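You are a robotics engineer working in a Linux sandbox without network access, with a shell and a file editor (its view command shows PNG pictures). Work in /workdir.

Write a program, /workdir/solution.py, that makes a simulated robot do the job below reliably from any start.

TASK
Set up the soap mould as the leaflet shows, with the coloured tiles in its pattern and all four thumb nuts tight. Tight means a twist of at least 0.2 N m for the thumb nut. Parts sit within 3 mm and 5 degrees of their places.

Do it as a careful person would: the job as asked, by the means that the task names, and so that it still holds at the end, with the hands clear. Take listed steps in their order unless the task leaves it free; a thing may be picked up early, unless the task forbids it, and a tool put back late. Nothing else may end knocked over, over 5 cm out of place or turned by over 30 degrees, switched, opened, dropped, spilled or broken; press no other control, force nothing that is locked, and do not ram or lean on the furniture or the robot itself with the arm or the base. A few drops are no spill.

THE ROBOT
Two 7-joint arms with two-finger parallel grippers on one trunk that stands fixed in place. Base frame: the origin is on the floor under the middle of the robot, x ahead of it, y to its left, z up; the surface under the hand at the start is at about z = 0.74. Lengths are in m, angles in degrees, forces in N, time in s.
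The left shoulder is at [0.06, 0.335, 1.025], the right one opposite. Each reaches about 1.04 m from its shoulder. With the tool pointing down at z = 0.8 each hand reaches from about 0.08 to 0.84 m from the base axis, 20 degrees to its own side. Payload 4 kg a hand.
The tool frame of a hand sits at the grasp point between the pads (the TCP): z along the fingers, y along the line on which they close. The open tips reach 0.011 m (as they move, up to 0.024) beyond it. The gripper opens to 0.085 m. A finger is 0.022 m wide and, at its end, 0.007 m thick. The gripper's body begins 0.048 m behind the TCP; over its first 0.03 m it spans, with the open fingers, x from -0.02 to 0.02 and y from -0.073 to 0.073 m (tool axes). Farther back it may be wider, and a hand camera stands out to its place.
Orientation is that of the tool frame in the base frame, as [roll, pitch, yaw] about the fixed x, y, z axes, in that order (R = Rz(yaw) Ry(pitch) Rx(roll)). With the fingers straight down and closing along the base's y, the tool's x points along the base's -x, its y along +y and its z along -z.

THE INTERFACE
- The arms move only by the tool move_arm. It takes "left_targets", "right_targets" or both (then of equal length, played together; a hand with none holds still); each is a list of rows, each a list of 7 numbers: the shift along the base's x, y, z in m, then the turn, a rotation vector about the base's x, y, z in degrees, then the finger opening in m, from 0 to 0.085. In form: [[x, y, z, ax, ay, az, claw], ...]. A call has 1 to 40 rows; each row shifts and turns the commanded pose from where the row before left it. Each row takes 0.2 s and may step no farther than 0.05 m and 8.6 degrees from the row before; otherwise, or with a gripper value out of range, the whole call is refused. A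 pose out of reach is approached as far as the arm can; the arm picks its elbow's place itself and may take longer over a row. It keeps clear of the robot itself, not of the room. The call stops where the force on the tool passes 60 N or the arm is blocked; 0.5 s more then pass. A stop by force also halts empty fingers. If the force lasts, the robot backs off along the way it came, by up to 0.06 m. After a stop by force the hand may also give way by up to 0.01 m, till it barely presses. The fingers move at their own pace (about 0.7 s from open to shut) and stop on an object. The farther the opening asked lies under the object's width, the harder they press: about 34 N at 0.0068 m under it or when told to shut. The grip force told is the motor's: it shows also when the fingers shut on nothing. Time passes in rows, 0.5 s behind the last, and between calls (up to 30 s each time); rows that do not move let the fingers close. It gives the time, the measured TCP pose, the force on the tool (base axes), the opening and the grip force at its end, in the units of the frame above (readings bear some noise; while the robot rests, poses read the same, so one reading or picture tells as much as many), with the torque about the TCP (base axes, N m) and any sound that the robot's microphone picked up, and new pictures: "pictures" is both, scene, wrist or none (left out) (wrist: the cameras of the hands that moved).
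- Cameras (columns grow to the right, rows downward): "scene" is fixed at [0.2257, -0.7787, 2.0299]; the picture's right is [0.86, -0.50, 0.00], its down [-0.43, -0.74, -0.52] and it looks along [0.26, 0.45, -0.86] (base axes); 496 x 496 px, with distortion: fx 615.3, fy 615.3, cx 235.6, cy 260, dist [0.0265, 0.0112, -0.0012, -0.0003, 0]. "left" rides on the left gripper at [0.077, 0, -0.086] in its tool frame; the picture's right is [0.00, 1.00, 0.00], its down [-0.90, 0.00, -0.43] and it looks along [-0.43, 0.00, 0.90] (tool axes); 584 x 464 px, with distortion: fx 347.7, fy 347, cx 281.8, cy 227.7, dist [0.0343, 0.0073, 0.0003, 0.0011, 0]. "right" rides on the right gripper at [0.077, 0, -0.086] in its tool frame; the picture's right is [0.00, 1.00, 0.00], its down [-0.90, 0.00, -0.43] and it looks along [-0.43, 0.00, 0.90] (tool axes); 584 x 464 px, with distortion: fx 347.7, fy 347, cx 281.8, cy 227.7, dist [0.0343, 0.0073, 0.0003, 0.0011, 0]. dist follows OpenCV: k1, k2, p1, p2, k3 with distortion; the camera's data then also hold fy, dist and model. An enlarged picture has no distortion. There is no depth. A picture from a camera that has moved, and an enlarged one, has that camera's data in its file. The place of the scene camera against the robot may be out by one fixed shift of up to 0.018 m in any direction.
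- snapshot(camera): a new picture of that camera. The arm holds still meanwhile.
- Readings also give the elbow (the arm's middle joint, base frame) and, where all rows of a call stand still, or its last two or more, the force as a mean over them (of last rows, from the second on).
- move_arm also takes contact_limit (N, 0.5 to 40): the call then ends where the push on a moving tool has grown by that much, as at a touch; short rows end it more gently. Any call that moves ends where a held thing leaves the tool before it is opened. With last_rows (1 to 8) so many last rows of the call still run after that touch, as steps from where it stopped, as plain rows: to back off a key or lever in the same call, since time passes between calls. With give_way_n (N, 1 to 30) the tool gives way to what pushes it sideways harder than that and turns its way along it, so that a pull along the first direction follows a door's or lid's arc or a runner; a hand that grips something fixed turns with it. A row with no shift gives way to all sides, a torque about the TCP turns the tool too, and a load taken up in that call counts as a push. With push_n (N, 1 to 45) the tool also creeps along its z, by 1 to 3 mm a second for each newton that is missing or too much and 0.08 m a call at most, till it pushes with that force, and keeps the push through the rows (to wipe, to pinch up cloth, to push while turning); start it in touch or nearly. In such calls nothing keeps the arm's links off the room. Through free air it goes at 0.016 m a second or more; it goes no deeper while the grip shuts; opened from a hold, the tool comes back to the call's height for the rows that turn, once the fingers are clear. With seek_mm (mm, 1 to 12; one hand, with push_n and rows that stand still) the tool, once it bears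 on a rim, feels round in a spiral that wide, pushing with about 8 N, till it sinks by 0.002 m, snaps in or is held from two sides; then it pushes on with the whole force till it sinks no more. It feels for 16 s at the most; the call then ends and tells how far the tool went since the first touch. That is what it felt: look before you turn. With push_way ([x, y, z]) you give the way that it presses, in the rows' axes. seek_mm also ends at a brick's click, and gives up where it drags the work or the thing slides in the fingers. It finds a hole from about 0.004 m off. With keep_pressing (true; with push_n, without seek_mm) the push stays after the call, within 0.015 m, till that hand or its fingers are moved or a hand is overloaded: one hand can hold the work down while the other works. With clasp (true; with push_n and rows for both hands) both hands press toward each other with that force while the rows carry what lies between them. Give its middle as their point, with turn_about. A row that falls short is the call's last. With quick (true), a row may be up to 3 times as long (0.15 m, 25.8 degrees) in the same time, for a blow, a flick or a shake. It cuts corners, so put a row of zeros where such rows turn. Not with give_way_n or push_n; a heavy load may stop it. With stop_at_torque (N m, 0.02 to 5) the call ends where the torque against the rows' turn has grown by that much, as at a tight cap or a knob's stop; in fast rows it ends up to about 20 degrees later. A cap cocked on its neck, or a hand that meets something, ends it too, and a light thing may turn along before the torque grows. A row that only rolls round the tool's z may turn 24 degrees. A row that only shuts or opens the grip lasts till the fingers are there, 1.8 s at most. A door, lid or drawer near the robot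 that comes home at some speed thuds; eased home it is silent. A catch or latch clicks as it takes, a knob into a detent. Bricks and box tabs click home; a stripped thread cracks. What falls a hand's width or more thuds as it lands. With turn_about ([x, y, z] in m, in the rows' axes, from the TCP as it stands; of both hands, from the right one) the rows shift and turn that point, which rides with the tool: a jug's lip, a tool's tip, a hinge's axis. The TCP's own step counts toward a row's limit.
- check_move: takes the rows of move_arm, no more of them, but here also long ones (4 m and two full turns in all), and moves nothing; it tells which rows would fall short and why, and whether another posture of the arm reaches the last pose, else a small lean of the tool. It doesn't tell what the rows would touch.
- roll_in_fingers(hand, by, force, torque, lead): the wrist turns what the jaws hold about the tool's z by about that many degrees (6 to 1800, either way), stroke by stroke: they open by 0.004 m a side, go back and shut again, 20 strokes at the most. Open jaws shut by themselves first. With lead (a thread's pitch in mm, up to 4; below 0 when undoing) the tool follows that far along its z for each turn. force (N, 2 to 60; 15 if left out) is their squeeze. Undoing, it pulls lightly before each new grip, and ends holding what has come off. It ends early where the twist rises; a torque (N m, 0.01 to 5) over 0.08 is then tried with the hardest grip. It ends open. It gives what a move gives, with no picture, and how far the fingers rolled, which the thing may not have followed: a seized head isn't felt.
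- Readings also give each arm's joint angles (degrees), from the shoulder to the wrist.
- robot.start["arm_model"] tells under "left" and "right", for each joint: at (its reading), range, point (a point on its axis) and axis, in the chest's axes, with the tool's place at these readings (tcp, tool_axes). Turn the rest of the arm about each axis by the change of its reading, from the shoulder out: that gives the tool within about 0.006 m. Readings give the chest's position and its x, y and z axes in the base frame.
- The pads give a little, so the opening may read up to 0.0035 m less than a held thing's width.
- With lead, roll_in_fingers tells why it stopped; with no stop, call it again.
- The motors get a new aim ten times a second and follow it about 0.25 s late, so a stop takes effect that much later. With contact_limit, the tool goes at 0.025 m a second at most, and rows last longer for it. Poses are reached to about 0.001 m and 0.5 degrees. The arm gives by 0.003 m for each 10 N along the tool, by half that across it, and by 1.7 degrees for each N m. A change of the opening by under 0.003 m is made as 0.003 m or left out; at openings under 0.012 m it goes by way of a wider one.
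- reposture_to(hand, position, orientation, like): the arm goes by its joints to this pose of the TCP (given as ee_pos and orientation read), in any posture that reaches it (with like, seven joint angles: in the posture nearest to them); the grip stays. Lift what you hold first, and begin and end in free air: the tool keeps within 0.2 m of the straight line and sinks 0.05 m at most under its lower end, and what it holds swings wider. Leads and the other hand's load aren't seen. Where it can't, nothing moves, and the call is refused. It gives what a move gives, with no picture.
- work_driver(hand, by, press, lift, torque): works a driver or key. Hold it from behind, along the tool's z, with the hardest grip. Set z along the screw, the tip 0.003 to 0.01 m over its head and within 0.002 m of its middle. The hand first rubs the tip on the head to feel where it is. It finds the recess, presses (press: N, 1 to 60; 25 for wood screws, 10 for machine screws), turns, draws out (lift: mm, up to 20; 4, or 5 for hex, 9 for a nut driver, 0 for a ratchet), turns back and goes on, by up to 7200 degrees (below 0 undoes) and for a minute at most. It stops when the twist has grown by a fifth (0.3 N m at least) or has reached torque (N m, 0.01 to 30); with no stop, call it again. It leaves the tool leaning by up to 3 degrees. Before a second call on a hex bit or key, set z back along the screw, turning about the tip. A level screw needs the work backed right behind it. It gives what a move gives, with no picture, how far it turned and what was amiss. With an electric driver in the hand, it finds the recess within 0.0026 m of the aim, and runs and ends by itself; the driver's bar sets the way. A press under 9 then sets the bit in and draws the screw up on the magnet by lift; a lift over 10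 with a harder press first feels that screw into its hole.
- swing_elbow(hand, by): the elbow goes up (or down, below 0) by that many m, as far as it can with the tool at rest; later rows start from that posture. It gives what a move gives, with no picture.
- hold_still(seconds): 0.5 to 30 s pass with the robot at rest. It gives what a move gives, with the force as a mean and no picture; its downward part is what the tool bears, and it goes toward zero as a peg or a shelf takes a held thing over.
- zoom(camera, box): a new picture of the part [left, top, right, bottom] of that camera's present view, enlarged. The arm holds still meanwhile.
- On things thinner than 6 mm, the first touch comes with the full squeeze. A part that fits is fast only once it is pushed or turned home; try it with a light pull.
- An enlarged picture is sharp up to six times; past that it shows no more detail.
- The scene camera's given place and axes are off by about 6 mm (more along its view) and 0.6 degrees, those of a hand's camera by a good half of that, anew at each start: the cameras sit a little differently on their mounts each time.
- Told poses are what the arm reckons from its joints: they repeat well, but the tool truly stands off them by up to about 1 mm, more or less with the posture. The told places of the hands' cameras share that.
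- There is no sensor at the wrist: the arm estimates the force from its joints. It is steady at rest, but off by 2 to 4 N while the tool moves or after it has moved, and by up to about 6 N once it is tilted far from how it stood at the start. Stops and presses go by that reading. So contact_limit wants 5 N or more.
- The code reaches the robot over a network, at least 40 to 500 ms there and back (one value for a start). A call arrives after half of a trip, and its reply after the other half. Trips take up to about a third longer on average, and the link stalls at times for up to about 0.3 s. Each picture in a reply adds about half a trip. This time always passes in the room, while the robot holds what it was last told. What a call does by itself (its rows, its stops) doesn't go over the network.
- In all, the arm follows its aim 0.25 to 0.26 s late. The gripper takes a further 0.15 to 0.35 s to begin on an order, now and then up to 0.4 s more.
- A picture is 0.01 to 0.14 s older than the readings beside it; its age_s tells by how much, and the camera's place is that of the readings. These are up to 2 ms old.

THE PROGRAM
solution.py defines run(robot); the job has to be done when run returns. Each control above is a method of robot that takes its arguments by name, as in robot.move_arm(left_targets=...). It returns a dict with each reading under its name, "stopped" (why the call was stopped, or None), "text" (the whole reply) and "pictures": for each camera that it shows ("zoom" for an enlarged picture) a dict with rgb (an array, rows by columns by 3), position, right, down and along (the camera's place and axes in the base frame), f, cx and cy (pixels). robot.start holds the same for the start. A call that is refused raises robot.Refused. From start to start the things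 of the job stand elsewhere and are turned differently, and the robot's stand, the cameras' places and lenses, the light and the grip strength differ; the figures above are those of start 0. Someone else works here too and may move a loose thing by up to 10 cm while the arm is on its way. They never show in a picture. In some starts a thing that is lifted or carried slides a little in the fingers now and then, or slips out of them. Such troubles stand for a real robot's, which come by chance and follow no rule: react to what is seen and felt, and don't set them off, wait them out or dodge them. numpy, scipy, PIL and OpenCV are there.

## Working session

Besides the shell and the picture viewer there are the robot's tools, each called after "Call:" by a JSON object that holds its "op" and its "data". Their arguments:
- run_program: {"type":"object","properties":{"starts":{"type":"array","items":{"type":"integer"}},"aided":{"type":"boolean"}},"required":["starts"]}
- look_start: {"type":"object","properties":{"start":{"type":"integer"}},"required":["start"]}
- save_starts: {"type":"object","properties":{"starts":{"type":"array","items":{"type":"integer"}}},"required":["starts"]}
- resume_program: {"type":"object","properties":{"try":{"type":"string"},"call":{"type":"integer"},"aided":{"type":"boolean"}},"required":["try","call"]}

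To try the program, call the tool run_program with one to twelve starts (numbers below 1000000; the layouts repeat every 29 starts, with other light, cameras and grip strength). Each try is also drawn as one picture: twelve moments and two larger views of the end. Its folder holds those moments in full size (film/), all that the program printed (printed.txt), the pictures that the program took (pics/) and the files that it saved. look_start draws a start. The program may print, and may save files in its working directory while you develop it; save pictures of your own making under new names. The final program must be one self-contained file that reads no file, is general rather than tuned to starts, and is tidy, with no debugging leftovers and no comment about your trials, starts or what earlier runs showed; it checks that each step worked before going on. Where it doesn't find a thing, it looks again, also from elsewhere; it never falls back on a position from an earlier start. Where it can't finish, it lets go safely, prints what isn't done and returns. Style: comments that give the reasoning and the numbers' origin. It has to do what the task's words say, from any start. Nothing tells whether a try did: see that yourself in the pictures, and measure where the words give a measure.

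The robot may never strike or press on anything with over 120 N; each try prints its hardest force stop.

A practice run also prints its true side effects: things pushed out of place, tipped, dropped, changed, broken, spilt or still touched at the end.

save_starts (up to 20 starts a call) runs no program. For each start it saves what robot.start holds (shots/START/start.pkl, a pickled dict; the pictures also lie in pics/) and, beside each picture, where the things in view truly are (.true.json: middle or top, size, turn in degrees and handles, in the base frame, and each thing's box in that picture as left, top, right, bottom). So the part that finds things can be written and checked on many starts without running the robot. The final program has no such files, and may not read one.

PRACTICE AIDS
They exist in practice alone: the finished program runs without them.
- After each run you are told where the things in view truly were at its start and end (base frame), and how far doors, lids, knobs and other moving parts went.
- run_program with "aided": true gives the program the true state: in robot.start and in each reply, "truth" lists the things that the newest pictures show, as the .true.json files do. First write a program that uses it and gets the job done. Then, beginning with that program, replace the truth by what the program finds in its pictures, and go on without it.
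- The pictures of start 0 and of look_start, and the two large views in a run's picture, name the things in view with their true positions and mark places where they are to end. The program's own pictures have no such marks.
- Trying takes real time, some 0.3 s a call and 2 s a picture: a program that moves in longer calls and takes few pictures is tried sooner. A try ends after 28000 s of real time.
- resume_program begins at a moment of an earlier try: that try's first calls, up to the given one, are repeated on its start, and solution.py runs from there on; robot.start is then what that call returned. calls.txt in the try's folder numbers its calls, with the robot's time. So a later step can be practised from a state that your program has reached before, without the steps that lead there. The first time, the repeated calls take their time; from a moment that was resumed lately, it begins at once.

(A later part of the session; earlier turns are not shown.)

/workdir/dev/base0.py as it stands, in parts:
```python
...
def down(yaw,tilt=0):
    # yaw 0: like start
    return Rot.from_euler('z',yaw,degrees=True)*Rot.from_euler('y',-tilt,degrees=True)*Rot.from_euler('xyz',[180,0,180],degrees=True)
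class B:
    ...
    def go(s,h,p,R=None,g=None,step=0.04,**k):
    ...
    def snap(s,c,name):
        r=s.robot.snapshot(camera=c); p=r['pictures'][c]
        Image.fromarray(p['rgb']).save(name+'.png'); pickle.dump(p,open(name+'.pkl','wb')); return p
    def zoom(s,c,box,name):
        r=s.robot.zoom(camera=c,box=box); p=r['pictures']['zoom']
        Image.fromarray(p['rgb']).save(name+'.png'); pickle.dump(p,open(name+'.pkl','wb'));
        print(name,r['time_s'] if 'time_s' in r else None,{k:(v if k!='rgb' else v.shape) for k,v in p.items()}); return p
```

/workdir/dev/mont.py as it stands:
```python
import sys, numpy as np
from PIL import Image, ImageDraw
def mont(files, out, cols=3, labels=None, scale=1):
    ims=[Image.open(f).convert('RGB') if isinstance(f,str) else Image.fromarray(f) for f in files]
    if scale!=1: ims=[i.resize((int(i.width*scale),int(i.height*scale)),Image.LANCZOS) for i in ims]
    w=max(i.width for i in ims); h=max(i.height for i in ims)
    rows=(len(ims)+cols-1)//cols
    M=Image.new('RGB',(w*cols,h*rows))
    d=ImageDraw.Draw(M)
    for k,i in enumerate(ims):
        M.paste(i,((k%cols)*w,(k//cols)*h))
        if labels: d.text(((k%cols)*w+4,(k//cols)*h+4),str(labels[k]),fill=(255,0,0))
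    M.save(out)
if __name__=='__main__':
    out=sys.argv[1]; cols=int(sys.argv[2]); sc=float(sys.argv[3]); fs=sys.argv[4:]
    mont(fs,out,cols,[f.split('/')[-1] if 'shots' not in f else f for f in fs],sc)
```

View /workdir/dev/v/a.png

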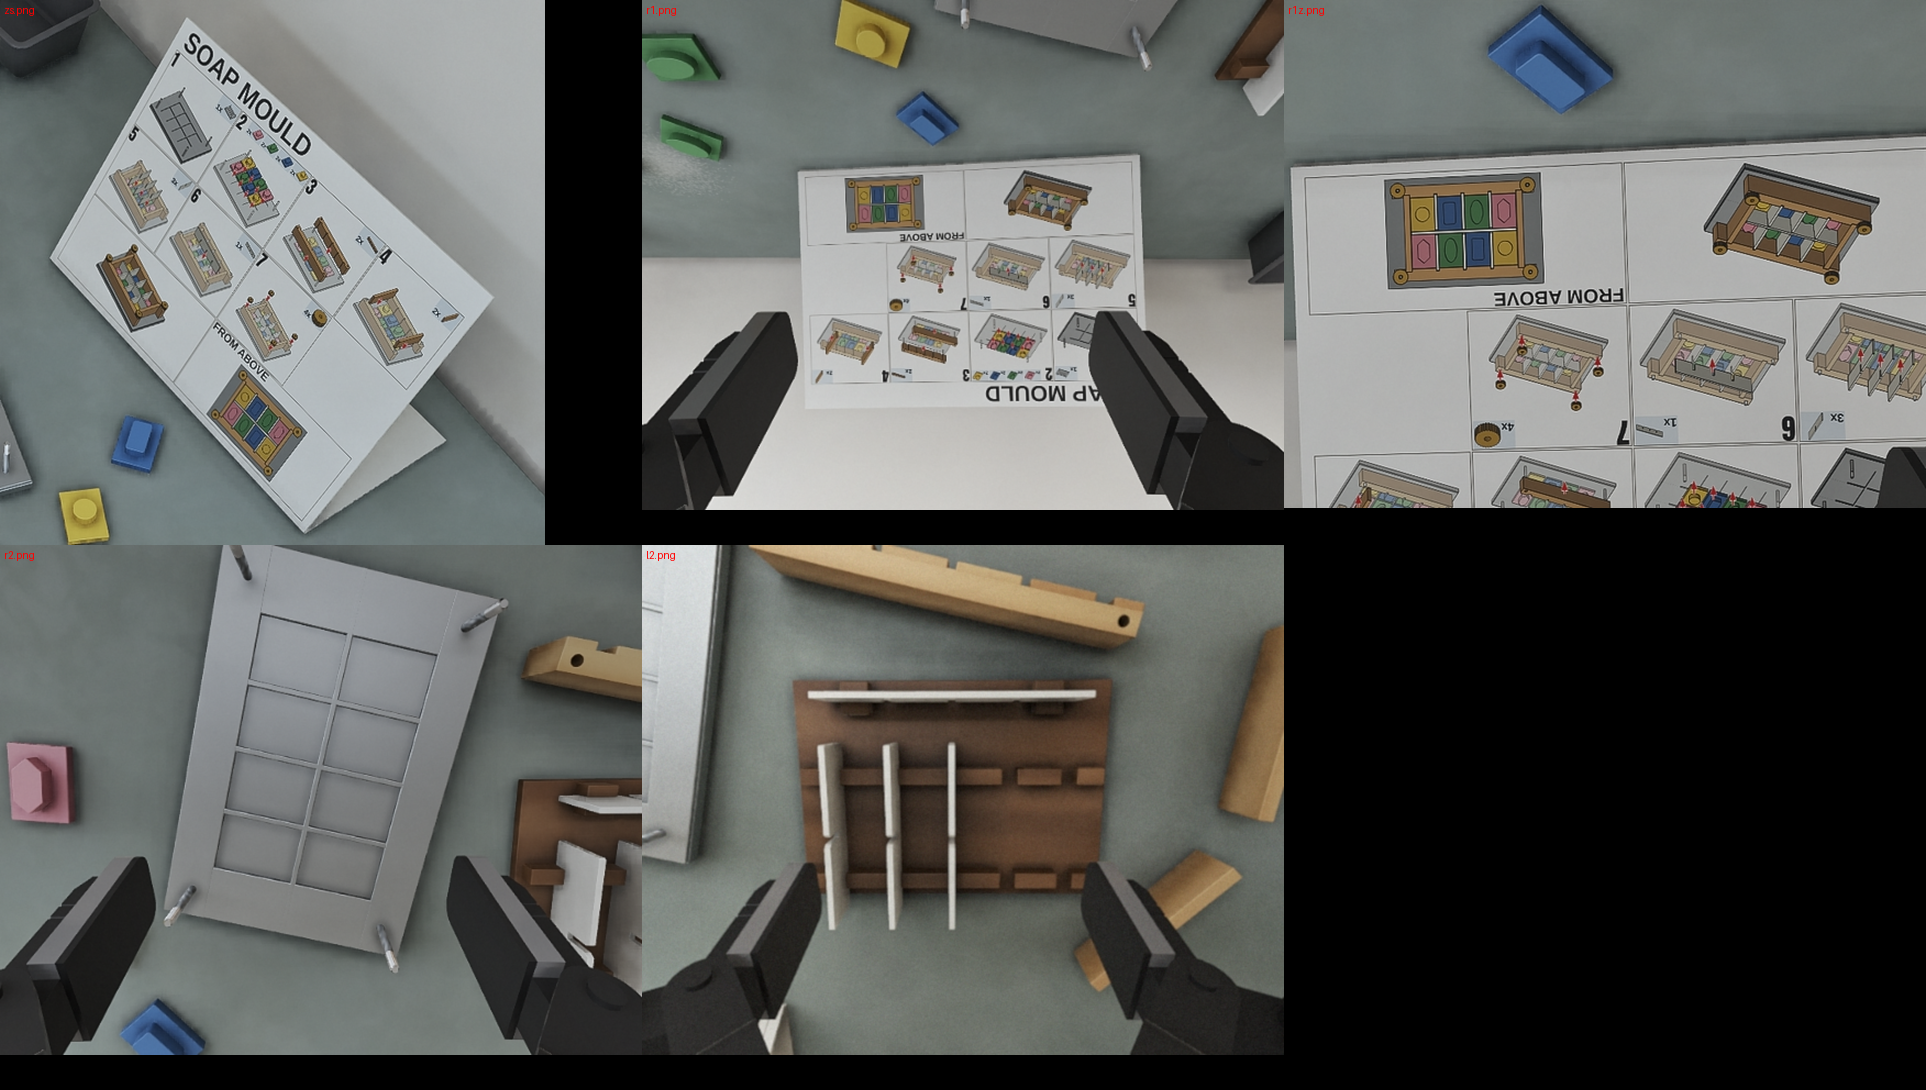

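```bash
cd /workdir; cat dev/base0.py > solution.py; cat >> solution.py <<'E'
def proj(p,X):
    d=np.array(X)-p['position']; z=d@p['along']
    return np.array([p['cx']+p['f']*(d@p['right'])/z,p['cy']+p['f']*(d@p['down'])/z])
def zat(b,c,p,X,half,name):
    u,v=proj(p,X); b.zoom(c,[int(u-half),int(v-half*0.8),int(u+half),int(v+half*0.8)],name)
def run(robot):
    b=B(robot)
    b.go('left',[0.5,0.35,1.05])
    b.go('right',[0.62,-0.12,1.05],down(0,35))
    b.zoom('right',[150,280,290,360],'a1')
    b.zoom('right',[270,280,410,360],'a2')
    b.zoom('right',[210,210,350,290],'a3')
    b.zoom('right',[320,210,460,290],'a4')
    b.zoom('right',[170,150,270,225],'a5')
    b.zoom('right',[320,145,420,220],'a6')
    b.go('right',[0.5,-0.06,0.88],down(0,0))
    p=b.snap('right','r2')
    zat(b,'right',p,[0.46,-0.055,0.78],70,'b1')
    zat(b,'right',p,[0.52,-0.03,0.75],70,'b2')
    b.go('right',[0.46,-0.29,0.85],down(0,0))
    p=b.snap('right','r3')
    zat(b,'right',p,[0.5,-0.29,0.745],70,'b3')
    b.go('left',[0.5,0.2,0.88],down(0,0))
    p=b.snap('left','l2')
    zat(b,'left',p,[0.52,0.16,0.77],70,'b4')
    zat(b,'left',p,[0.61,0.22,0.77],70,'b5')
    b.go('left',[0.70,0.29,0.9],down(-80,10))
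    p=b.snap('left','l3')
    zat(b,'left',p,[0.70,0.25,0.77],70,'b6')
E
```

```text
(no output)
```

Call:
{"op": "run_program", "data": {"starts": [0]}}

```text
start 0: the program ran to its end; ended at 20 s after 22 calls; force stops 0; side effects: none; picture: runs/004_start0/film.png
truly, at the start (base frame, m): soap mould base middle [0.583, -0.012, 0.772], turned 167.0 degrees; mould tile middle [0.497, -0.527, 0.749], turned 55.0 degrees; mould tile middle [0.671, -0.603, 0.749], turned -153.0 degrees; mould tile middle [0.742, -0.368, 0.749], turned -177.0 degrees; mould tile middle [0.656, -0.463, 0.749], turned -55.0 degrees; mould tile middle [0.594, -0.214, 0.749], turned -95.0 degrees; mould tile middle [0.84, -0.412, 0.749], turned -33.0 degrees; mould tile middle [0.809, -0.142, 0.749], turned 132.0 degrees; mould tile middle [0.716, -0.186, 0.749], turned 157.0 degrees; grooved side middle [0.539, 0.249, 0.76], turned -102.0 degrees; grooved side middle [0.447, 0.309, 0.76], turned -102.0 degrees; end board middle [0.773, 0.401, 0.76], turned 45.0 degrees; end board middle [0.628, 0.467, 0.76], turned -97.0 degrees; short divider middle [0.704, 0.25, 0.768], turned 0.0 degrees; short divider middle [0.704, 0.208, 0.768], turned 0.0 degrees; short divider middle [0.704, 0.166, 0.768], turned 0.0 degrees
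truly, at the end (base frame, m): soap mould base middle [0.583, -0.012, 0.772], turned 167.0 degrees; mould tile middle [0.497, -0.527, 0.749], turned 55.0 degrees; mould tile middle [0.671, -0.603, 0.749], turned -153.0 degrees; mould tile middle [0.742, -0.368, 0.749], turned -177.0 degrees; mould tile middle [0.656, -0.463, 0.749], turned -55.0 degrees; mould tile middle [0.594, -0.214, 0.749], turned -95.0 degrees; mould tile middle [0.84, -0.412, 0.749], turned -33.0 degrees; mould tile middle [0.809, -0.142, 0.749], turned 132.0 degrees; mould tile middle [0.716, -0.186, 0.749], turned 157.0 degrees; grooved side middle [0.539, 0.249, 0.76], turned -102.0 degrees; grooved side middle [0.447, 0.309, 0.76], turned -102.0 degrees; end board middle [0.773, 0.401, 0.76], turned 45.0 degrees; end board middle [0.628, 0.467, 0.76], turned -97.0 degrees; short divider middle [0.704, 0.25, 0.768], turned 0.0 degrees; short divider middle [0.704, 0.208, 0.768], turned 0.0 degrees; short divider middle [0.704, 0.166, 0.768], turned 0.0 degrees
7]), 'right': array([-0.0014,  1.    ,  0.001 ]), 'down': array([ 4.931e-01, -2.000e-04,  8.700e-01]), 'along': array([ 0.87  ,  0.0017, -0.4931]), 'f': 2036.2, 'cx': 652.8, 'cy': 466.4, 'age_s': 0.049, 'rgb': (462, 584, 3)}
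a6 None {'position': array([ 0.5069, -0.1196,  1.0767]), 'right': array([-0.0014,  1.    ,  0.001 ]), 'down': array([ 4.932e-01, -2.000e-04,  8.700e-01]), 'along': array([ 0.87  ,  0.0017, -0.4932]), 'f': 2046.2, 'cx': -224.1, 'cy': 496.9, 'age_s': 0.037, 'rgb': (462, 584, 3)}
right 8.3 [0.4999, -0.0612, 0.8794] [-180.0, 0.6, 179.9] [0.2, 0.8, 0.8] 0.0851 0.0 None
b1 None {'position': array([ 0.422 , -0.0615,  0.965 ]), 'right': array([0.    , 1.    , 0.0024]), 'down': array([ 0.898 , -0.0011,  0.44  ]), 'along': array([ 0.44  ,  0.0021, -0.898 ]), 'f': 1441.1, 'cx': 245.9, 'cy': 601.5, 'age_s': 0.023, 'rgb': (462, 584, 3)}
b2 None {'position': array([ 0.422 , -0.0615,  0.9651]), 'right': array([-1.0e-04,  1.0e+00,  2.4e-03]), 'down': array([ 0.8979, -0.001 ,  0.4402]), 'along': array([ 0.4402,  0.0022, -0.8979]), 'f': 1433.8, 'cx': 106.7, 'cy': 270.9, 'age_s': 0.051, 'rgb': (462, 584, 3)}
right 11.5 [0.4599, -0.2905, 0.8501] [179.6, -0.4, -179.8] [0.7, -0.4, 0.6] 0.0851 0.1 None
b3 None {'position': array([ 0.3835, -0.2905,  0.9373]), 'right': array([-0.0022,  1.    ,  0.0034]), 'down': array([9.058e-01, 7.000e-04, 4.238e-01]), 'along': array([ 0.4238,  0.0041, -0.9057]), 'f': 1434.8, 'cx': 295.4, 'cy': 77.2, 'age_s': 0.024, 'rgb': (462, 584, 3)}
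left 14.3 [0.5007, 0.1996, 0.8796] [179.9, 0.0, 180.0] [0.7, 0.4, 0.3] 0.0851 0.0 None
b4 None {'position': array([0.4258, 0.1988, 0.9667]), 'right': array([-2.e-04,  1.e+00,  8.e-04]), 'down': array([ 9.025e-01, -2.000e-04,  4.307e-01]), 'along': array([ 4.307e-01,  8.000e-04, -9.025e-01]), 'f': 1433.8, 'cx': 549.7, 'cy': 229.7, 'age_s': 0.022, 'rgb': (462, 584, 3)}
b5 None {'position': array([0.4258, 0.1988, 0.9668]), 'right': array([-2.e-04,  1.e+00,  9.e-04]), 'down': array([ 9.024e-01, -2.000e-04,  4.309e-01]), 'along': array([ 4.309e-01,  9.000e-04, -9.024e-01]), 'f': 1447.4, 'cx': 175.5, 'cy': -225.8, 'age_s': 0.046, 'rgb': (462, 584, 3)}
left 18.6 [0.6216, 0.256, 0.8924] [-178.0, 6.4, 131.8] [0.2, 1.3, -0.9] 0.0851 0.1 None
b6 None {'position': array([0.5671, 0.3191, 0.9708]), 'right': array([ 0.7472,  0.6638, -0.0318]), 'down': array([ 0.5772, -0.6244,  0.5264]), 'along': array([ 0.3296, -0.4117, -0.8496]), 'f': 1433.8, 'cx': -56.6, 'cy': 147.4, 'age_s': 0.038, 'rgb': (462, 584, 3)}
```

```bash
cd /workdir; python3 - <<'E'
import sys; sys.path.insert(0,'dev')
from mont import mont
from PIL import Image
import numpy as np
d='runs/004_start0/'
mont([np.array(Image.open(d+f'a{i}.png').rotate(180)) for i in (2,1,4,3,6,5)],'dev/v/a.png',3)
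mont([d+f'b{i}.png' for i in range(1,7)],'dev/v/b.png',3)
E
```

```text
(no output)
```

View /workdir/dev/v/a.png

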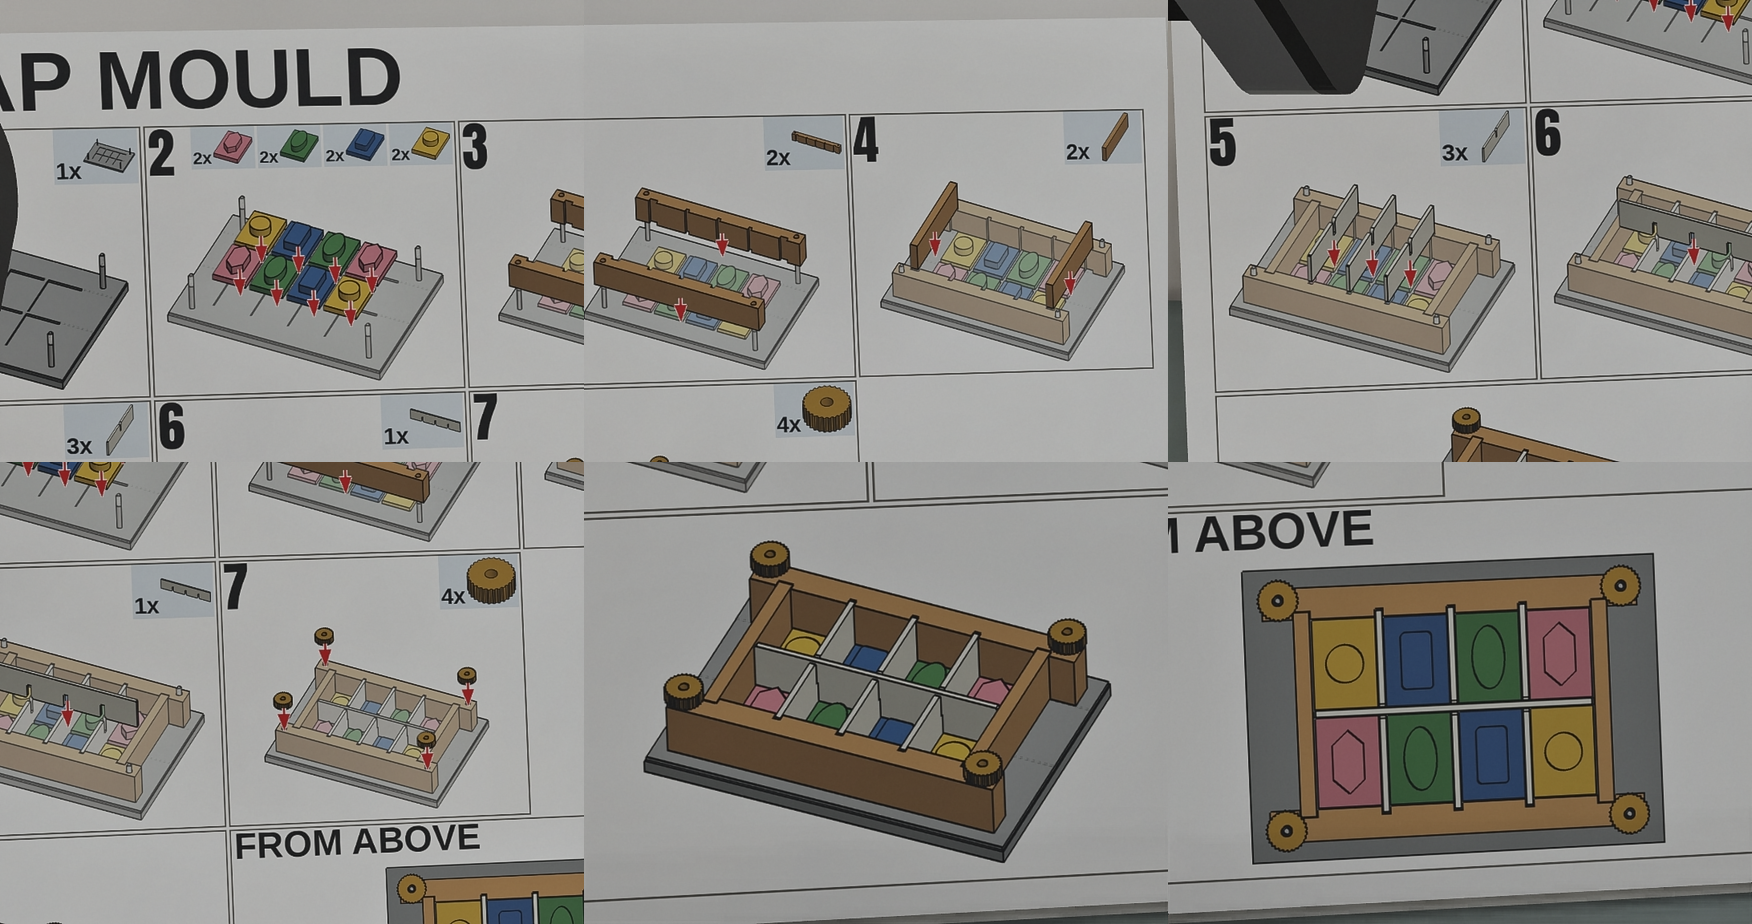

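View /workdir/dev/v/b.png

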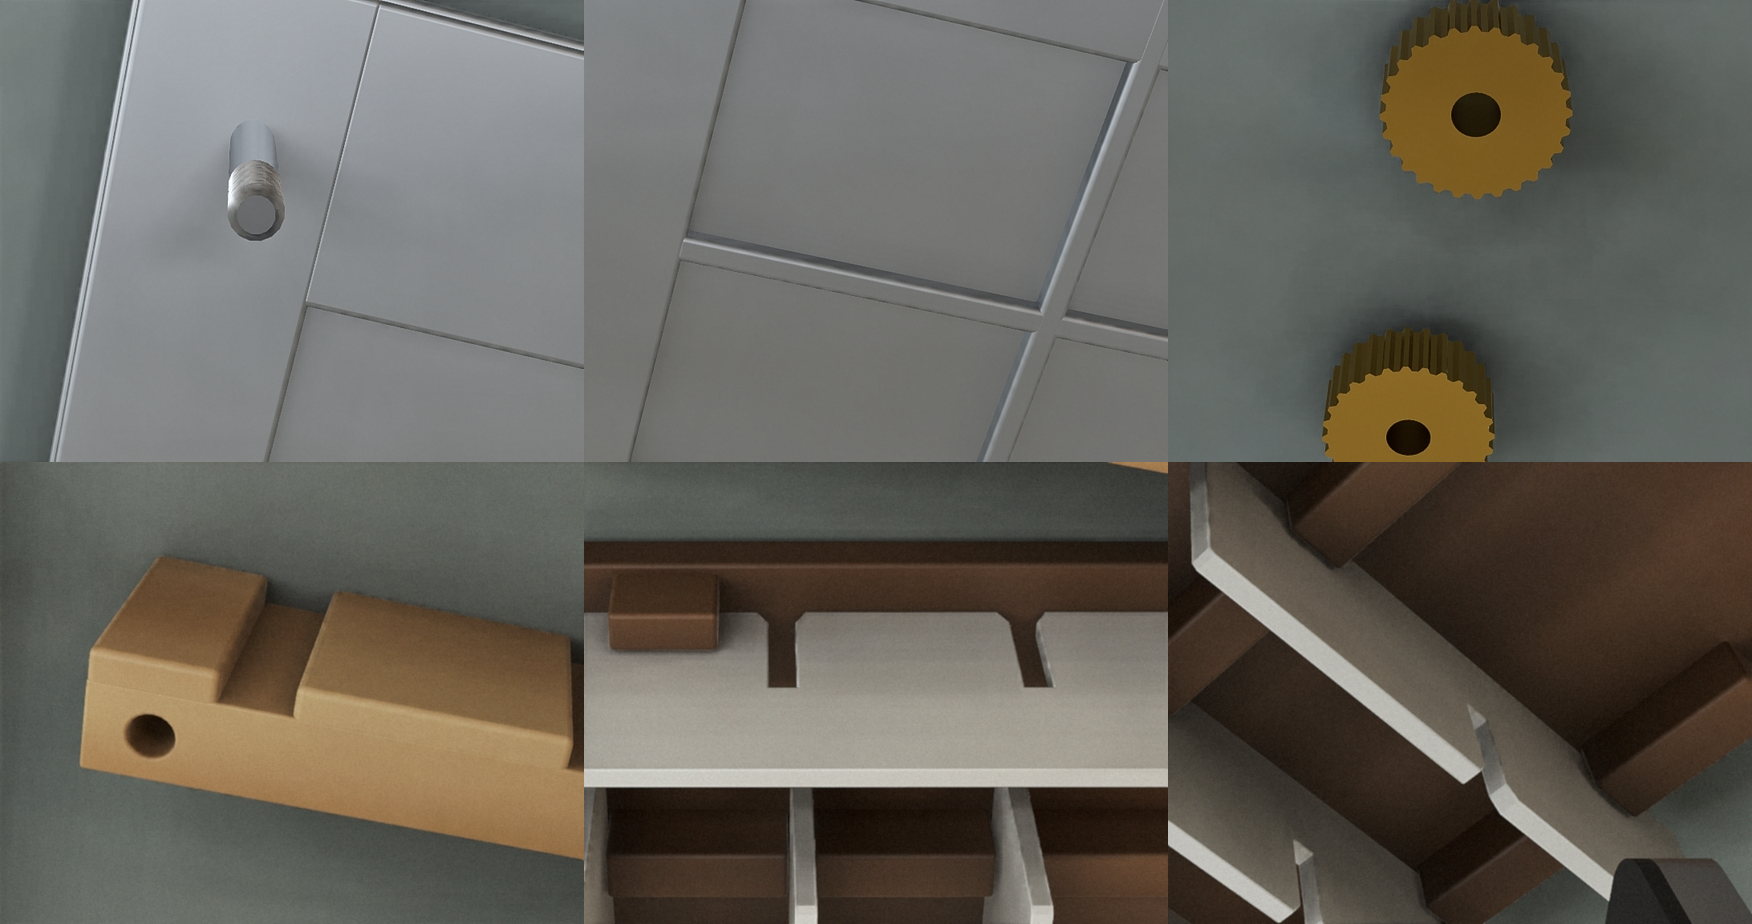

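```bash
cd /workdir
cat dev/base0.py > solution.py; cat >> solution.py <<'E'
def run(robot):
    b=B(robot)
    b.go('left',[0.5,0.35,1.05])
    b.go('right',[0.55,-0.1,0.9],down(-90,0),g=0.02)
    def show(t,r):
        print(t,r['time_s'],r['right_ee_pos'],r['right_orientation'],r['right_contact_force'],r['right_ft_torque'],r['right_joint angles'],r['right_grip_width'])
    for i in range(3): show('hold',robot.hold_still(seconds=0.5))
    for i in range(2): show('zero',robot.move_arm(right_targets=[[0,0,0,0,0,0,0.02]]))
    for i in range(5): show('x+.3',robot.move_arm(right_targets=[[0.0003,0,0,0,0,0,0.02]]))
    for i in range(5): show('x-.3',robot.move_arm(right_targets=[[-0.0003,0,0,0,0,0,0.02]]))
    for i in range(4): show('y+.3',robot.move_arm(right_targets=[[0,0.0003,0,0,0,0,0.02]]))
    for i in range(4): show('yaw+.2',robot.move_arm(right_targets=[[0,0,0,0,0,0.2,0.02]]))
    for i in range(4): show('yaw-.2',robot.move_arm(right_targets=[[0,0,0,0,0,-0.2,0.02]]))
    for i in range(4): show('z-5',robot.move_arm(right_targets=[[0,0,-0.005,0,0,0,0.02]]))
    for i in range(2): show('hold',robot.hold_still(seconds=2))
    r=robot.check_move(right_targets=[[0.1,0,0,0,0,0,0.02],[0.1,0,0,0,0,0,0.02],[0.1,0,0,0,0,0,0.02],[-0.2,0,0,0,0,130,0.02]])
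    print(r)
    r=robot.check_move(right_targets=[[0.1,0,0,0,0,0,0.02]])
    print(r)
    r=robot.reposture_to(hand='right',position=[0.5,-0.3,1.0],orientation=[180,0,0])
    print(r)
E
```

```text
(no output)
```

Call:
{"op": "run_program", "data": {"starts": [0]}}

```text
start 0: the program ran to its end; ended at 43 s after 38 calls; force stops 0; side effects: none; picture: runs/005_start0/film.png
truly, at the start (base frame, m): soap mould base middle [0.583, -0.012, 0.772], turned 167.0 degrees; mould tile middle [0.497, -0.527, 0.749], turned 55.0 degrees; mould tile middle [0.671, -0.603, 0.749], turned -153.0 degrees; mould tile middle [0.742, -0.368, 0.749], turned -177.0 degrees; mould tile middle [0.656, -0.463, 0.749], turned -55.0 degrees; mould tile middle [0.594, -0.214, 0.749], turned -95.0 degrees; mould tile middle [0.84, -0.412, 0.749], turned -33.0 degrees; mould tile middle [0.809, -0.142, 0.749], turned 132.0 degrees; mould tile middle [0.716, -0.186, 0.749], turned 157.0 degrees; grooved side middle [0.539, 0.249, 0.76], turned -102.0 degrees; grooved side middle [0.447, 0.309, 0.76], turned -102.0 degrees; end board middle [0.773, 0.401, 0.76], turned 45.0 degrees; end board middle [0.628, 0.467, 0.76], turned -97.0 degrees; short divider middle [0.704, 0.25, 0.768], turned 0.0 degrees; short divider middle [0.704, 0.208, 0.768], turned 0.0 degrees; short divider middle [0.704, 0.166, 0.768], turned 0.0 degrees
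truly, at the end (base frame, m): soap mould base middle [0.583, -0.012, 0.772], turned 167.0 degrees; mould tile middle [0.497, -0.527, 0.749], turned 55.0 degrees; mould tile middle [0.671, -0.603, 0.749], turned -153.0 degrees; mould tile middle [0.742, -0.368, 0.749], turned -177.0 degrees; mould tile middle [0.656, -0.463, 0.749], turned -55.0 degrees; mould tile middle [0.594, -0.214, 0.749], turned -95.0 degrees; mould tile middle [0.84, -0.412, 0.749], turned -33.0 degrees; mould tile middle [0.809, -0.142, 0.749], turned 132.0 degrees; mould tile middle [0.716, -0.186, 0.749], turned 157.0 degrees; grooved side middle [0.539, 0.249, 0.76], turned -102.0 degrees; grooved side middle [0.447, 0.309, 0.76], turned -102.0 degrees; end board middle [0.773, 0.401, 0.76], turned 45.0 degrees; end board middle [0.628, 0.467, 0.76], turned -97.0 degrees; short divider middle [0.704, 0.25, 0.768], turned 0.0 degrees; short divider middle [0.704, 0.208, 0.768], turned 0.0 degrees; short divider middle [0.704, 0.166, 0.768], turned 0.0 degrees
.8, 78.3, 35.2, 68.2, 39.2] 0.0205
z-5 33.9 [0.5507, -0.0988, 0.8798] [-179.8, 0.2, 90.0] [-0.1, -1.1, -0.7] [0.18, 0.04, 0.19] [1.7, 48.6, -45.6, 78.6, 35.4, 67.7, 39.1] 0.0205
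hold 36.6 [0.5509, -0.0988, 0.8801] [-179.8, 0.1, 90.0] [-0.1, -1.4, -0.6] [0.23, 0.04, 0.18] [1.7, 48.6, -45.6, 78.6, 35.4, 67.7, 39.1] 0.0205
hold 39.3 [0.5509, -0.0988, 0.8801] [-179.8, 0.1, 90.0] [-0.2, -1.2, -0.5] [0.18, 0.03, 0.19] [1.7, 48.6, -45.6, 78.6, 35.4, 67.7, 39.1] 0.0205
{'stopped': None, 'text': 'right hand would fall short: row 2, 3, 4 (row 2: joint 4 at its end (1 is at the shoulder); short by 0.012 m and 0.0 degrees; another posture of the arm reaches the last pose)', 'right hand would fall short': 'row 2, 3, 4 (row 2: joint 4 at its end (1 is at the shoulder); short by 0.012 m and 0.0 degrees; another posture of the arm reaches the last pose)', 'pictures': {}}
{'stopped': None, 'text': 'every row is in reach', 'every row is in reach': '', 'pictures': {}}
{'stopped': None, 'text': 'time_s: 42.8\nleft_ee_pos: [0.5, 0.3501, 1.0498]\nleft_orientation: [180.0, 0.0, 180.0]\nleft_contact_force: [2.0, 0.5, -0.7]\nleft_ft_torque: [-0.04, 0.26, -0.05]\nleft_grip_width: 0.0851\nleft_grip_force: 0.1\nleft_joint angles: [-20.7, 20.6, -26.0, 82.8, 9.0, 78.7, 174.4]\nleft_elbow: [0.194, 0.3872, 1.42]\nright_ee_pos: [0.4999, -0.2998, 1.0006]\nright_orientation: [-180.0, 0.0, 0.1]\nright_contact_force: [-0.2, 1.1, -1.1]\nright_ft_torque: [-0.13, 0.04, -0.01]\nright_grip_width: 0.0205\nright_grip_force: 0.1\nright_joint angles: [3.1, 20.3, -0.8, 90.0, 0.3, 69.6, -4.0]\nright_elbow: [0.2059, -0.3268, 1.4189]\nchest position: [-0.0, -0.0001, 1.025]\nchest axes: [[1.0, 0.0, 0.0], [0.0, 1.0, 0.0], [0.0, 0.0, 1.0]]', 'time_s': 42.8, 'left_ee_pos': [0.5, 0.3501, 1.0498], 'left_orientation': [180.0, 0.0, 180.0], 'left_contact_force': [2.0, 0.5, -0.7], 'left_ft_torque': [-0.04, 0.26, -0.05], 'left_grip_width': 0.0851, 'left_grip_force': 0.1, 'left_joint angles': [-20.7, 20.6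, -26.0, 82.8, 9.0, 78.7, 174.4], 'left_elbow': [0.194, 0.3872, 1.42], 'right_ee_pos': [0.4999, -0.2998, 1.0006], 'right_orientation': [-180.0, 0.0, 0.1], 'right_contact_force': [-0.2, 1.1, -1.1], 'right_ft_torque': [-0.13, 0.04, -0.01], 'right_grip_width': 0.0205, 'right_grip_force': 0.1, 'right_joint angles': [3.1, 20.3, -0.8, 90.0, 0.3, 69.6, -4.0], 'right_elbow': [0.2059, -0.3268, 1.4189], 'chest position': [-0.0, -0.0001, 1.025], 'chest axes': [[1.0, 0.0, 0.0], [0.0, 1.0, 0.0], [0.0, 0.0, 1.0]], 'pictures': {}}
```

```bash
cd /workdir; cat $(ls -d runs/* | tail -1)/printed.txt | cut -c1-900
```

```text
left 1.6 [0.4997, 0.35, 1.0499] [-179.8, 0.1, 179.9] [1.9, -0.2, -1.2] 0.0851 0.2 None
right 4.8 [0.5508, -0.0998, 0.8996] [-179.9, 0.1, 90.1] [0.9, -1.3, -0.3] 0.0205 0.1 None
hold 6.0 [0.5509, -0.1001, 0.8996] [-179.8, 0.1, 90.0] [0.4, 1.0, -1.0] [-0.14, 0.13, 0.06] [1.2, 47.3, -46.6, 77.2, 34.6, 70.2, 39.9] 0.0205
hold 7.3 [0.5509, -0.1001, 0.8996] [-179.8, 0.1, 90.0] [0.5, 1.0, -1.0] [-0.12, 0.14, 0.05] [1.2, 47.3, -46.6, 77.2, 34.6, 70.2, 39.9] 0.0205
hold 8.5 [0.5509, -0.1001, 0.8996] [-179.8, 0.1, 90.0] [0.6, 0.9, -1.0] [-0.11, 0.17, 0.07] [1.2, 47.3, -46.6, 77.2, 34.5, 70.2, 39.9] 0.0205
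zero 9.4 [0.5509, -0.1001, 0.8996] [-179.8, 0.1, 90.0] [0.5, 1.0, -0.9] [-0.15, 0.14, 0.05] [1.2, 47.3, -46.6, 77.2, 34.6, 70.2, 39.9] 0.0205
zero 10.3 [0.5509, -0.1001, 0.8996] [-179.8, 0.1, 90.0] [0.6, 0.8, -1.3] [-0.11, 0.16, 0.06] [1.2, 47.3, -46.6, 77.2, 34.5, 70.2, 39.9] 0.0205
x+.3 11.2 [0.5509, -0.1001, 0.8996] [-179.8, 0.1, 90.0] [0.7, 1.0, -1.0] [-0.13, 0.16, 0.06] [1.2, 47.3, -46.6, 77.2, 34.6, 70.2, 39.9] 0.0205
x+.3 12.1 [0.5509, -0.1001, 0.8996] [-179.8, 0.1, 90.0] [0.6, 1.1, -1.3] [-0.15, 0.15, 0.06] [1.2, 47.3, -46.6, 77.2, 34.6, 70.2, 39.9] 0.0205
x+.3 13.0 [0.5515, -0.1008, 0.8999] [-179.8, 0.1, 90.0] [-0.2, -1.0, -0.1] [0.13, 0.08, 0.1] [1.2, 47.3, -46.6, 77.1, 34.6, 70.3, 40.0] 0.0205
x+.3 13.9 [0.5519, -0.1003, 0.9001] [-179.8, 0.1, 90.0] [0.3, -2.1, 0.3] [0.26, 0.16, 0.08] [1.3, 47.4, -46.5, 77.0, 34.6, 70.3, 40.0] 0.0205
x+.3 14.8 [0.5519, -0.1004, 0.9001] [-179.8, 0.1, 90.0] [-0.2, -0.8, 0.8] [0.08, 0.03, 0.09] [1.3, 47.4, -46.5, 77.0, 34.5, 70.3, 40.0] 0.0205
x-.3 15.7 [0.5519, -0.1004, 0.9001] [-179.8, 0.1, 90.0] [-0.2, -0.5, 0.8] [0.04, 0.04, 0.08] [1.3, 47.4, -46.5, 77.0, 34.6, 70.3, 40.0] 0.0205
x-.3 16.6 [0.5519, -0.1004, 0.9001] [-179.8, 0.1, 90.0] [-0.1, -0.7, 0.7] [0.06, 0.04, 0.09] [1.3, 47.4, -46.5, 77.0, 34.5, 70.3, 40.0] 0.0205
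x-.3 17.5 [0.5511, -0.0999, 0.9] [-179.8, 0.1, 90.0] [0.3, -0.1, 0.0] [0.06, 0.05, 0.11] [1.3, 47.3, -46.5, 77.1, 34.5, 70.2, 39.9] 0.0205
x-.3 18.4 [0.5511, -0.1, 0.9001] [-179.8, 0.1, 90.0] [0.1, -0.4, 0.2] [0.1, 0.02, 0.11] [1.3, 47.3, -46.5, 77.1, 34.5, 70.3, 39.9] 0.0205
x-.3 19.4 [0.5511, -0.1, 0.9] [-179.8, 0.1, 90.0] [0.2, -0.2, 0.3] [0.08, 0.03, 0.12] [1.3, 47.3, -46.5, 77.1, 34.5, 70.3, 39.9] 0.0205
y+.3 20.3 [0.5511, -0.1, 0.9] [-179.8, 0.1, 90.0] [0.2, -0.1, 0.2] [0.07, 0.03, 0.12] [1.3, 47.3, -46.5, 77.1, 34.5, 70.3, 39.9] 0.0205
y+.3 21.2 [0.5511, -0.1, 0.9] [-179.8, 0.1, 90.0] [0.1, -0.2, 0.2] [0.06, 0.01, 0.13] [1.3, 47.3, -46.5, 77.1, 34.5, 70.3, 39.9] 0.0205
y+.3 22.1 [0.5511, -0.1, 0.9] [-179.8, 0.1, 90.0] [0.2, -0.3, 0.2] [0.09, 0.03, 0.12] [1.3, 47.3, -46.5, 77.1, 34.5, 70.3, 39.9] 0.0205
y+.3 23.0 [0.5503, -0.0994, 0.9] [-179.8, 0.1, 90.0] [0.8, -0.4, -1.5] [0.14, 0.14, 0.11] [1.4, 47.2, -46.5, 77.2, 34.5, 70.2, 39.8] 0.0205
yaw+.2 23.9 [0.5503, -0.0994, 0.8999] [-179.8, 0.1, 90.0] [0.7, -0.2, -1.7] [0.12, 0.13, 0.12] [1.4, 47.2, -46.5, 77.2, 34.5, 70.2, 39.8] 0.0205
yaw+.2 24.8 [0.5507, -0.0984, 0.9001] [-179.8, 0.1, 90.5] [0.0, -0.4, 0.5] [0.04, 0.04, 0.1] [1.4, 47.4, -46.6, 77.0, 34.6, 70.3, 40.2] 0.0205
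yaw+.2 25.7 [0.5508, -0.0984, 0.9] [-179.8, 0.1, 90.5] [0.0, -0.5, 0.3] [0.04, 0.04, 0.11] [1.4, 47.4, -46.6, 77.0, 34.6, 70.3, 40.2] 0.0205
yaw+.2 26.6 [0.5508, -0.0984, 0.9] [-179.8, 0.1, 90.5] [0.0, -0.2, 0.3] [0.03, 0.04, 0.11] [1.4, 47.4, -46.6, 77.0, 34.6, 70.3, 40.2] 0.0205
yaw-.2 27.5 [0.5508, -0.0984, 0.9] [-179.8, 0.1, 90.5] [0.1, -0.3, 0.2] [0.03, 0.05, 0.11] [1.4, 47.4, -46.6, 77.0, 34.6, 70.3, 40.2] 0.0205
yaw-.2 28.4 [0.5508, -0.0984, 0.9] [-179.8, 0.1, 90.5] [0.3, -0.3, 0.5] [0.01, 0.08, 0.1] [1.4, 47.4, -46.6, 77.0, 34.6, 70.3, 40.2] 0.0205
yaw-.2 29.3 [0.5507, -0.0983, 0.8999] [-179.8, 0.1, 90.0] [-0.9, 0.6, 0.2] [-0.16, -0.02, 0.13] [1.5, 47.3, -46.5, 77.0, 34.5, 70.3, 39.8] 0.0205
yaw-.2 30.2 [0.5508, -0.0984, 0.9001] [-179.8, 0.1, 90.0] [-0.8, 0.5, -0.2] [-0.14, -0.02, 0.12] [1.5, 47.3, -46.5, 77.0, 34.5, 70.3, 39.8] 0.0205
z-5 31.2 [0.5506, -0.0989, 0.895] [-179.8, 0.2, 90.0] [1.5, 1.4, 1.0] [-0.24, 0.39, 0.15] [1.5, 47.6, -46.3, 77.5, 34.7, 69.6, 39.6] 0.0205
z-5 32.1 [0.5504, -0.0993, 0.89] [-179.8, 0.2, 90.0] [-0.3, 0.4, 0.5] [-0.01, 0.12, 0.17] [1.5, 47.9, -46.1, 77.9, 34.9, 69.0, 39.4] 0.0205
z-5 33.0 [0.5507, -0.099, 0.8844] [-179.8, 0.1, 90.0] [-0.5, -0.6, 1.2] [0.13, 0.01, 0.26] [1.6, 48.3, -45.8, 78.3, 35.2, 68.2, 39.2] 0.0205
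z-5 33.9 [0.5507, -0.0988, 0.8798] [-179.8, 0.2, 90.0] [-0.1, -1.1, -0.7] [0.18, 0.04, 0.19] [1.7, 48.6, -45.6, 78.6, 35.4, 67.7, 39.1] 0.0205
hold 36.6 [0.5509, -0.0988, 0.8801] [-179.8, 0.1, 90.0] [-0.1, -1.4, -0.6] [0.23, 0.04, 0.18] [1.7, 48.6, -45.6, 78.6, 35.4, 67.7, 39.1] 0.0205
hold 39.3 [0.5509, -0.0988, 0.8801] [-179.8, 0.1, 90.0] [-0.2, -1.2, -0.5] [0.18, 0.03, 0.19] [1.7, 48.6, -45.6, 78.6, 35.4, 67.7, 39.1] 0.0205
{'stopped': None, 'text': 'right hand would fall short: row 2, 3, 4 (row 2: joint 4 at its end (1 is at the shoulder); short by 0.012 m and 0.0 degrees; another posture of the arm reaches the last pose)', 'right hand would fall short': 'row 2, 3, 4 (row 2: joint 4 at its end (1 is at the shoulder); short by 0.012 m and 0.0 degrees; another posture of the arm reaches the last pose)', 'pictures': {}}
{'stopped': None, 'text': 'every row is in reach', 'every row is in reach': '', 'pictures': {}}
{'stopped': None, 'text': 'time_s: 42.8\nleft_ee_pos: [0.5, 0.3501, 1.0498]\nleft_orientation: [180.0, 0.0, 180.0]\nleft_contact_force: [2.0, 0.5, -0.7]\nleft_ft_torque: [-0.04, 0.26, -0.05]\nleft_grip_width: 0.0851\nleft_grip_force: 0.1\nleft_joint angles: [-20.7, 20.6, -26.0, 82.8, 9.0, 78.7, 174.4]\nleft_elbow: [0.194, 0.3872, 1.42]\nright_ee_pos: [0.4999, -0.2998, 1.0006]\nright_orientation: [-180.0, 0.0, 0.1]\nright_contact_force: [-0.2, 1.1, -1.1]\nright_ft_torque: [-0.13, 0.04, -0.01]\nright_grip_width: 0.0205\nright_grip_force: 0.1\nright_joint angles: [3.1, 20.3, -0.8, 90.0, 0.3, 69.6, -4.0]\nright_elbow: [0.2059, -0.3268, 1.4189]\nchest position: [-0.0, -0.0001, 1.025]\nchest axes: [[1.0, 0.0, 0.0], [0.0, 1.0, 0.0], [0.0, 0.0, 1.0]]', 'time_s': 42.8, 'left_ee_pos': [0.5, 0.3501, 1.0498], 'left_orientation': [180.0, 0.0, 180.0], 'left_contact_force':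 [2.0, 0.5, -0.7], 'left_ft_t
```

```bash
cd /workdir
cat > dev/base0.py <<'E'
import numpy as np, cv2, pickle
from scipy.spatial.transform import Rotation as Rot
from PIL import Image
def pose(r,h):
    return np.array(r[h+'_ee_pos']), Rot.from_euler('xyz',r[h+'_orientation'],degrees=True)
def down(yaw,tilt=0,roll=0):
    return Rot.from_euler('z',yaw,degrees=True)*Rot.from_euler('y',-tilt,degrees=True)*Rot.from_euler('x',roll,degrees=True)*Rot.from_euler('xyz',[180,0,180],degrees=True)
class B:
    def __init__(s,robot):
        s.robot=robot; s.r=robot.start; s.n=0
        s.g={h:min(0.085,s.r[h+'_grip_width']) for h in('left','right')}
        s.cmd={h:pose(s.r,h) for h in s.g}
    def go(s,h,p,R=None,g=None,step=0.04,pad=0,**k):
        p0,R0=s.cmd[h]
        if R is None: R=R0
        if p is None: p=p0
        if g is not None: s.g[h]=g
        d=np.array(p)-p0; rv=(R*R0.inv()).as_rotvec(degrees=True)
        n=int(max(1,np.ceil(np.linalg.norm(d)/step),np.ceil(np.linalg.norm(rv)/8)))
        rows=[[*(d/n),*(rv/n),s.g[h]]]*n+[[0]*6+[s.g[h]]]*pad
        s.r=s.robot.move_arm(**{h+'_targets':rows},**k)
        s.cmd[h]=(np.array(p,float),R) if not s.r['stopped'] else pose(s.r,h)
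        print(h,s.r['time_s'],s.r[h+'_ee_pos'],s.r[h+'_orientation'],s.r[h+'_contact_force'],s.r[h+'_grip_width'],s.r[h+'_grip_force'],s.r['stopped'],s.r[h+'_joint angles'])
        return s.r
    def keep(s,p,c,name):
        p=dict(p); p['hand']=c; p['r']={k:v for k,v in s.r.items() if k not in('pictures','text')}
        pickle.dump(p,open(name+'.pkl','wb')); Image.fromarray(p['rgb']).save(name+'.png'); return p
    def snap(s,c,name):
        return s.keep(s.robot.snapshot(camera=c)['pictures'][c],c,name)
    def zoom(s,c,box,name):
        return s.keep(s.robot.zoom(camera=c,box=box)['pictures']['zoom'],c,name)
def proj(p,X):
    d=np.array(X)-p['position']; z=d@p['along']
    return np.array([p['cx']+p['f']*(d@p['right'])/z,p['cy']+p['f']*(d@p['down'])/z])
def zat(b,c,p,X,half,name):
    u,v=proj(p,X); u=np.clip(u,half,584-half); v=np.clip(v,half*.8,464-half*.8)
    b.zoom(c,[int(u-half),int(v-half*0.8),int(u+half),int(v+half*0.8)],name)
def lookat(X,R,dist):
    # tool position that puts X on the optical axis
    c=R.apply([0.077,0,-0.086]); a=R.apply([-0.43,0,0.9025])
    return np.array(X)-a*dist-c
E
cat dev/base0.py > solution.py; cat >> solution.py <<'E'
def run(robot):
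    b=B(robot)
    b.go('left',[0.5,0.45,1.05])
    X=[0.583,-0.012,0.75]
    for i,(yaw,t) in enumerate([(0,-10),(-60,-20),(-103,0),(-170,-15),(-250,-15)]):
        R=down(yaw,t); b.go('right',lookat(X,R,0.27),R,pad=2); b.snap('right',f'br{i}')
        b.zoom('right',[142,82,442,320],f'brz{i}')
    for i,(c,nm) in enumerate([([0.594,-0.214,0.75],'pink'),([0.716,-0.186,0.75],'yellow'),([0.742,-0.368,0.75],'green'),([0.671,-0.603,0.75],'blue'),([0.49,-0.29,0.75],'nut')]):
        for j,yaw in enumerate([-250,-130] if i%2==0 else [-130,-250]):
            R=down(yaw,5); b.go('right',lookat(c,R,0.2),R,pad=2); b.zoom('right',[202,160,362,287],f'{nm}{j}')
    b.go('right',[0.45,-0.45,1.05])
    for i,(c,nm,ys) in enumerate([([0.539,0.249,0.76],'side',[0,60,170,260]),([0.68,0.25,0.76],'rack',[260,170,80,20])]):
        for j,yaw in enumerate(ys):
            R=down(yaw,0); b.go('left',lookat(c,R,0.25),R,pad=2); b.snap('left',f'{nm}{j}'); b.zoom('left',[112,72,452,342],f'{nm}z{j}')
    b.go('left',[0.45,0.3,1.1],down(90,0))
    for g in (0.085,0.04,0.02,0.0):
        b.go('left',None,g=g,pad=4); b.snap('left',f'fing{int(g*1000)}')
E
```

```text
(no output)
```

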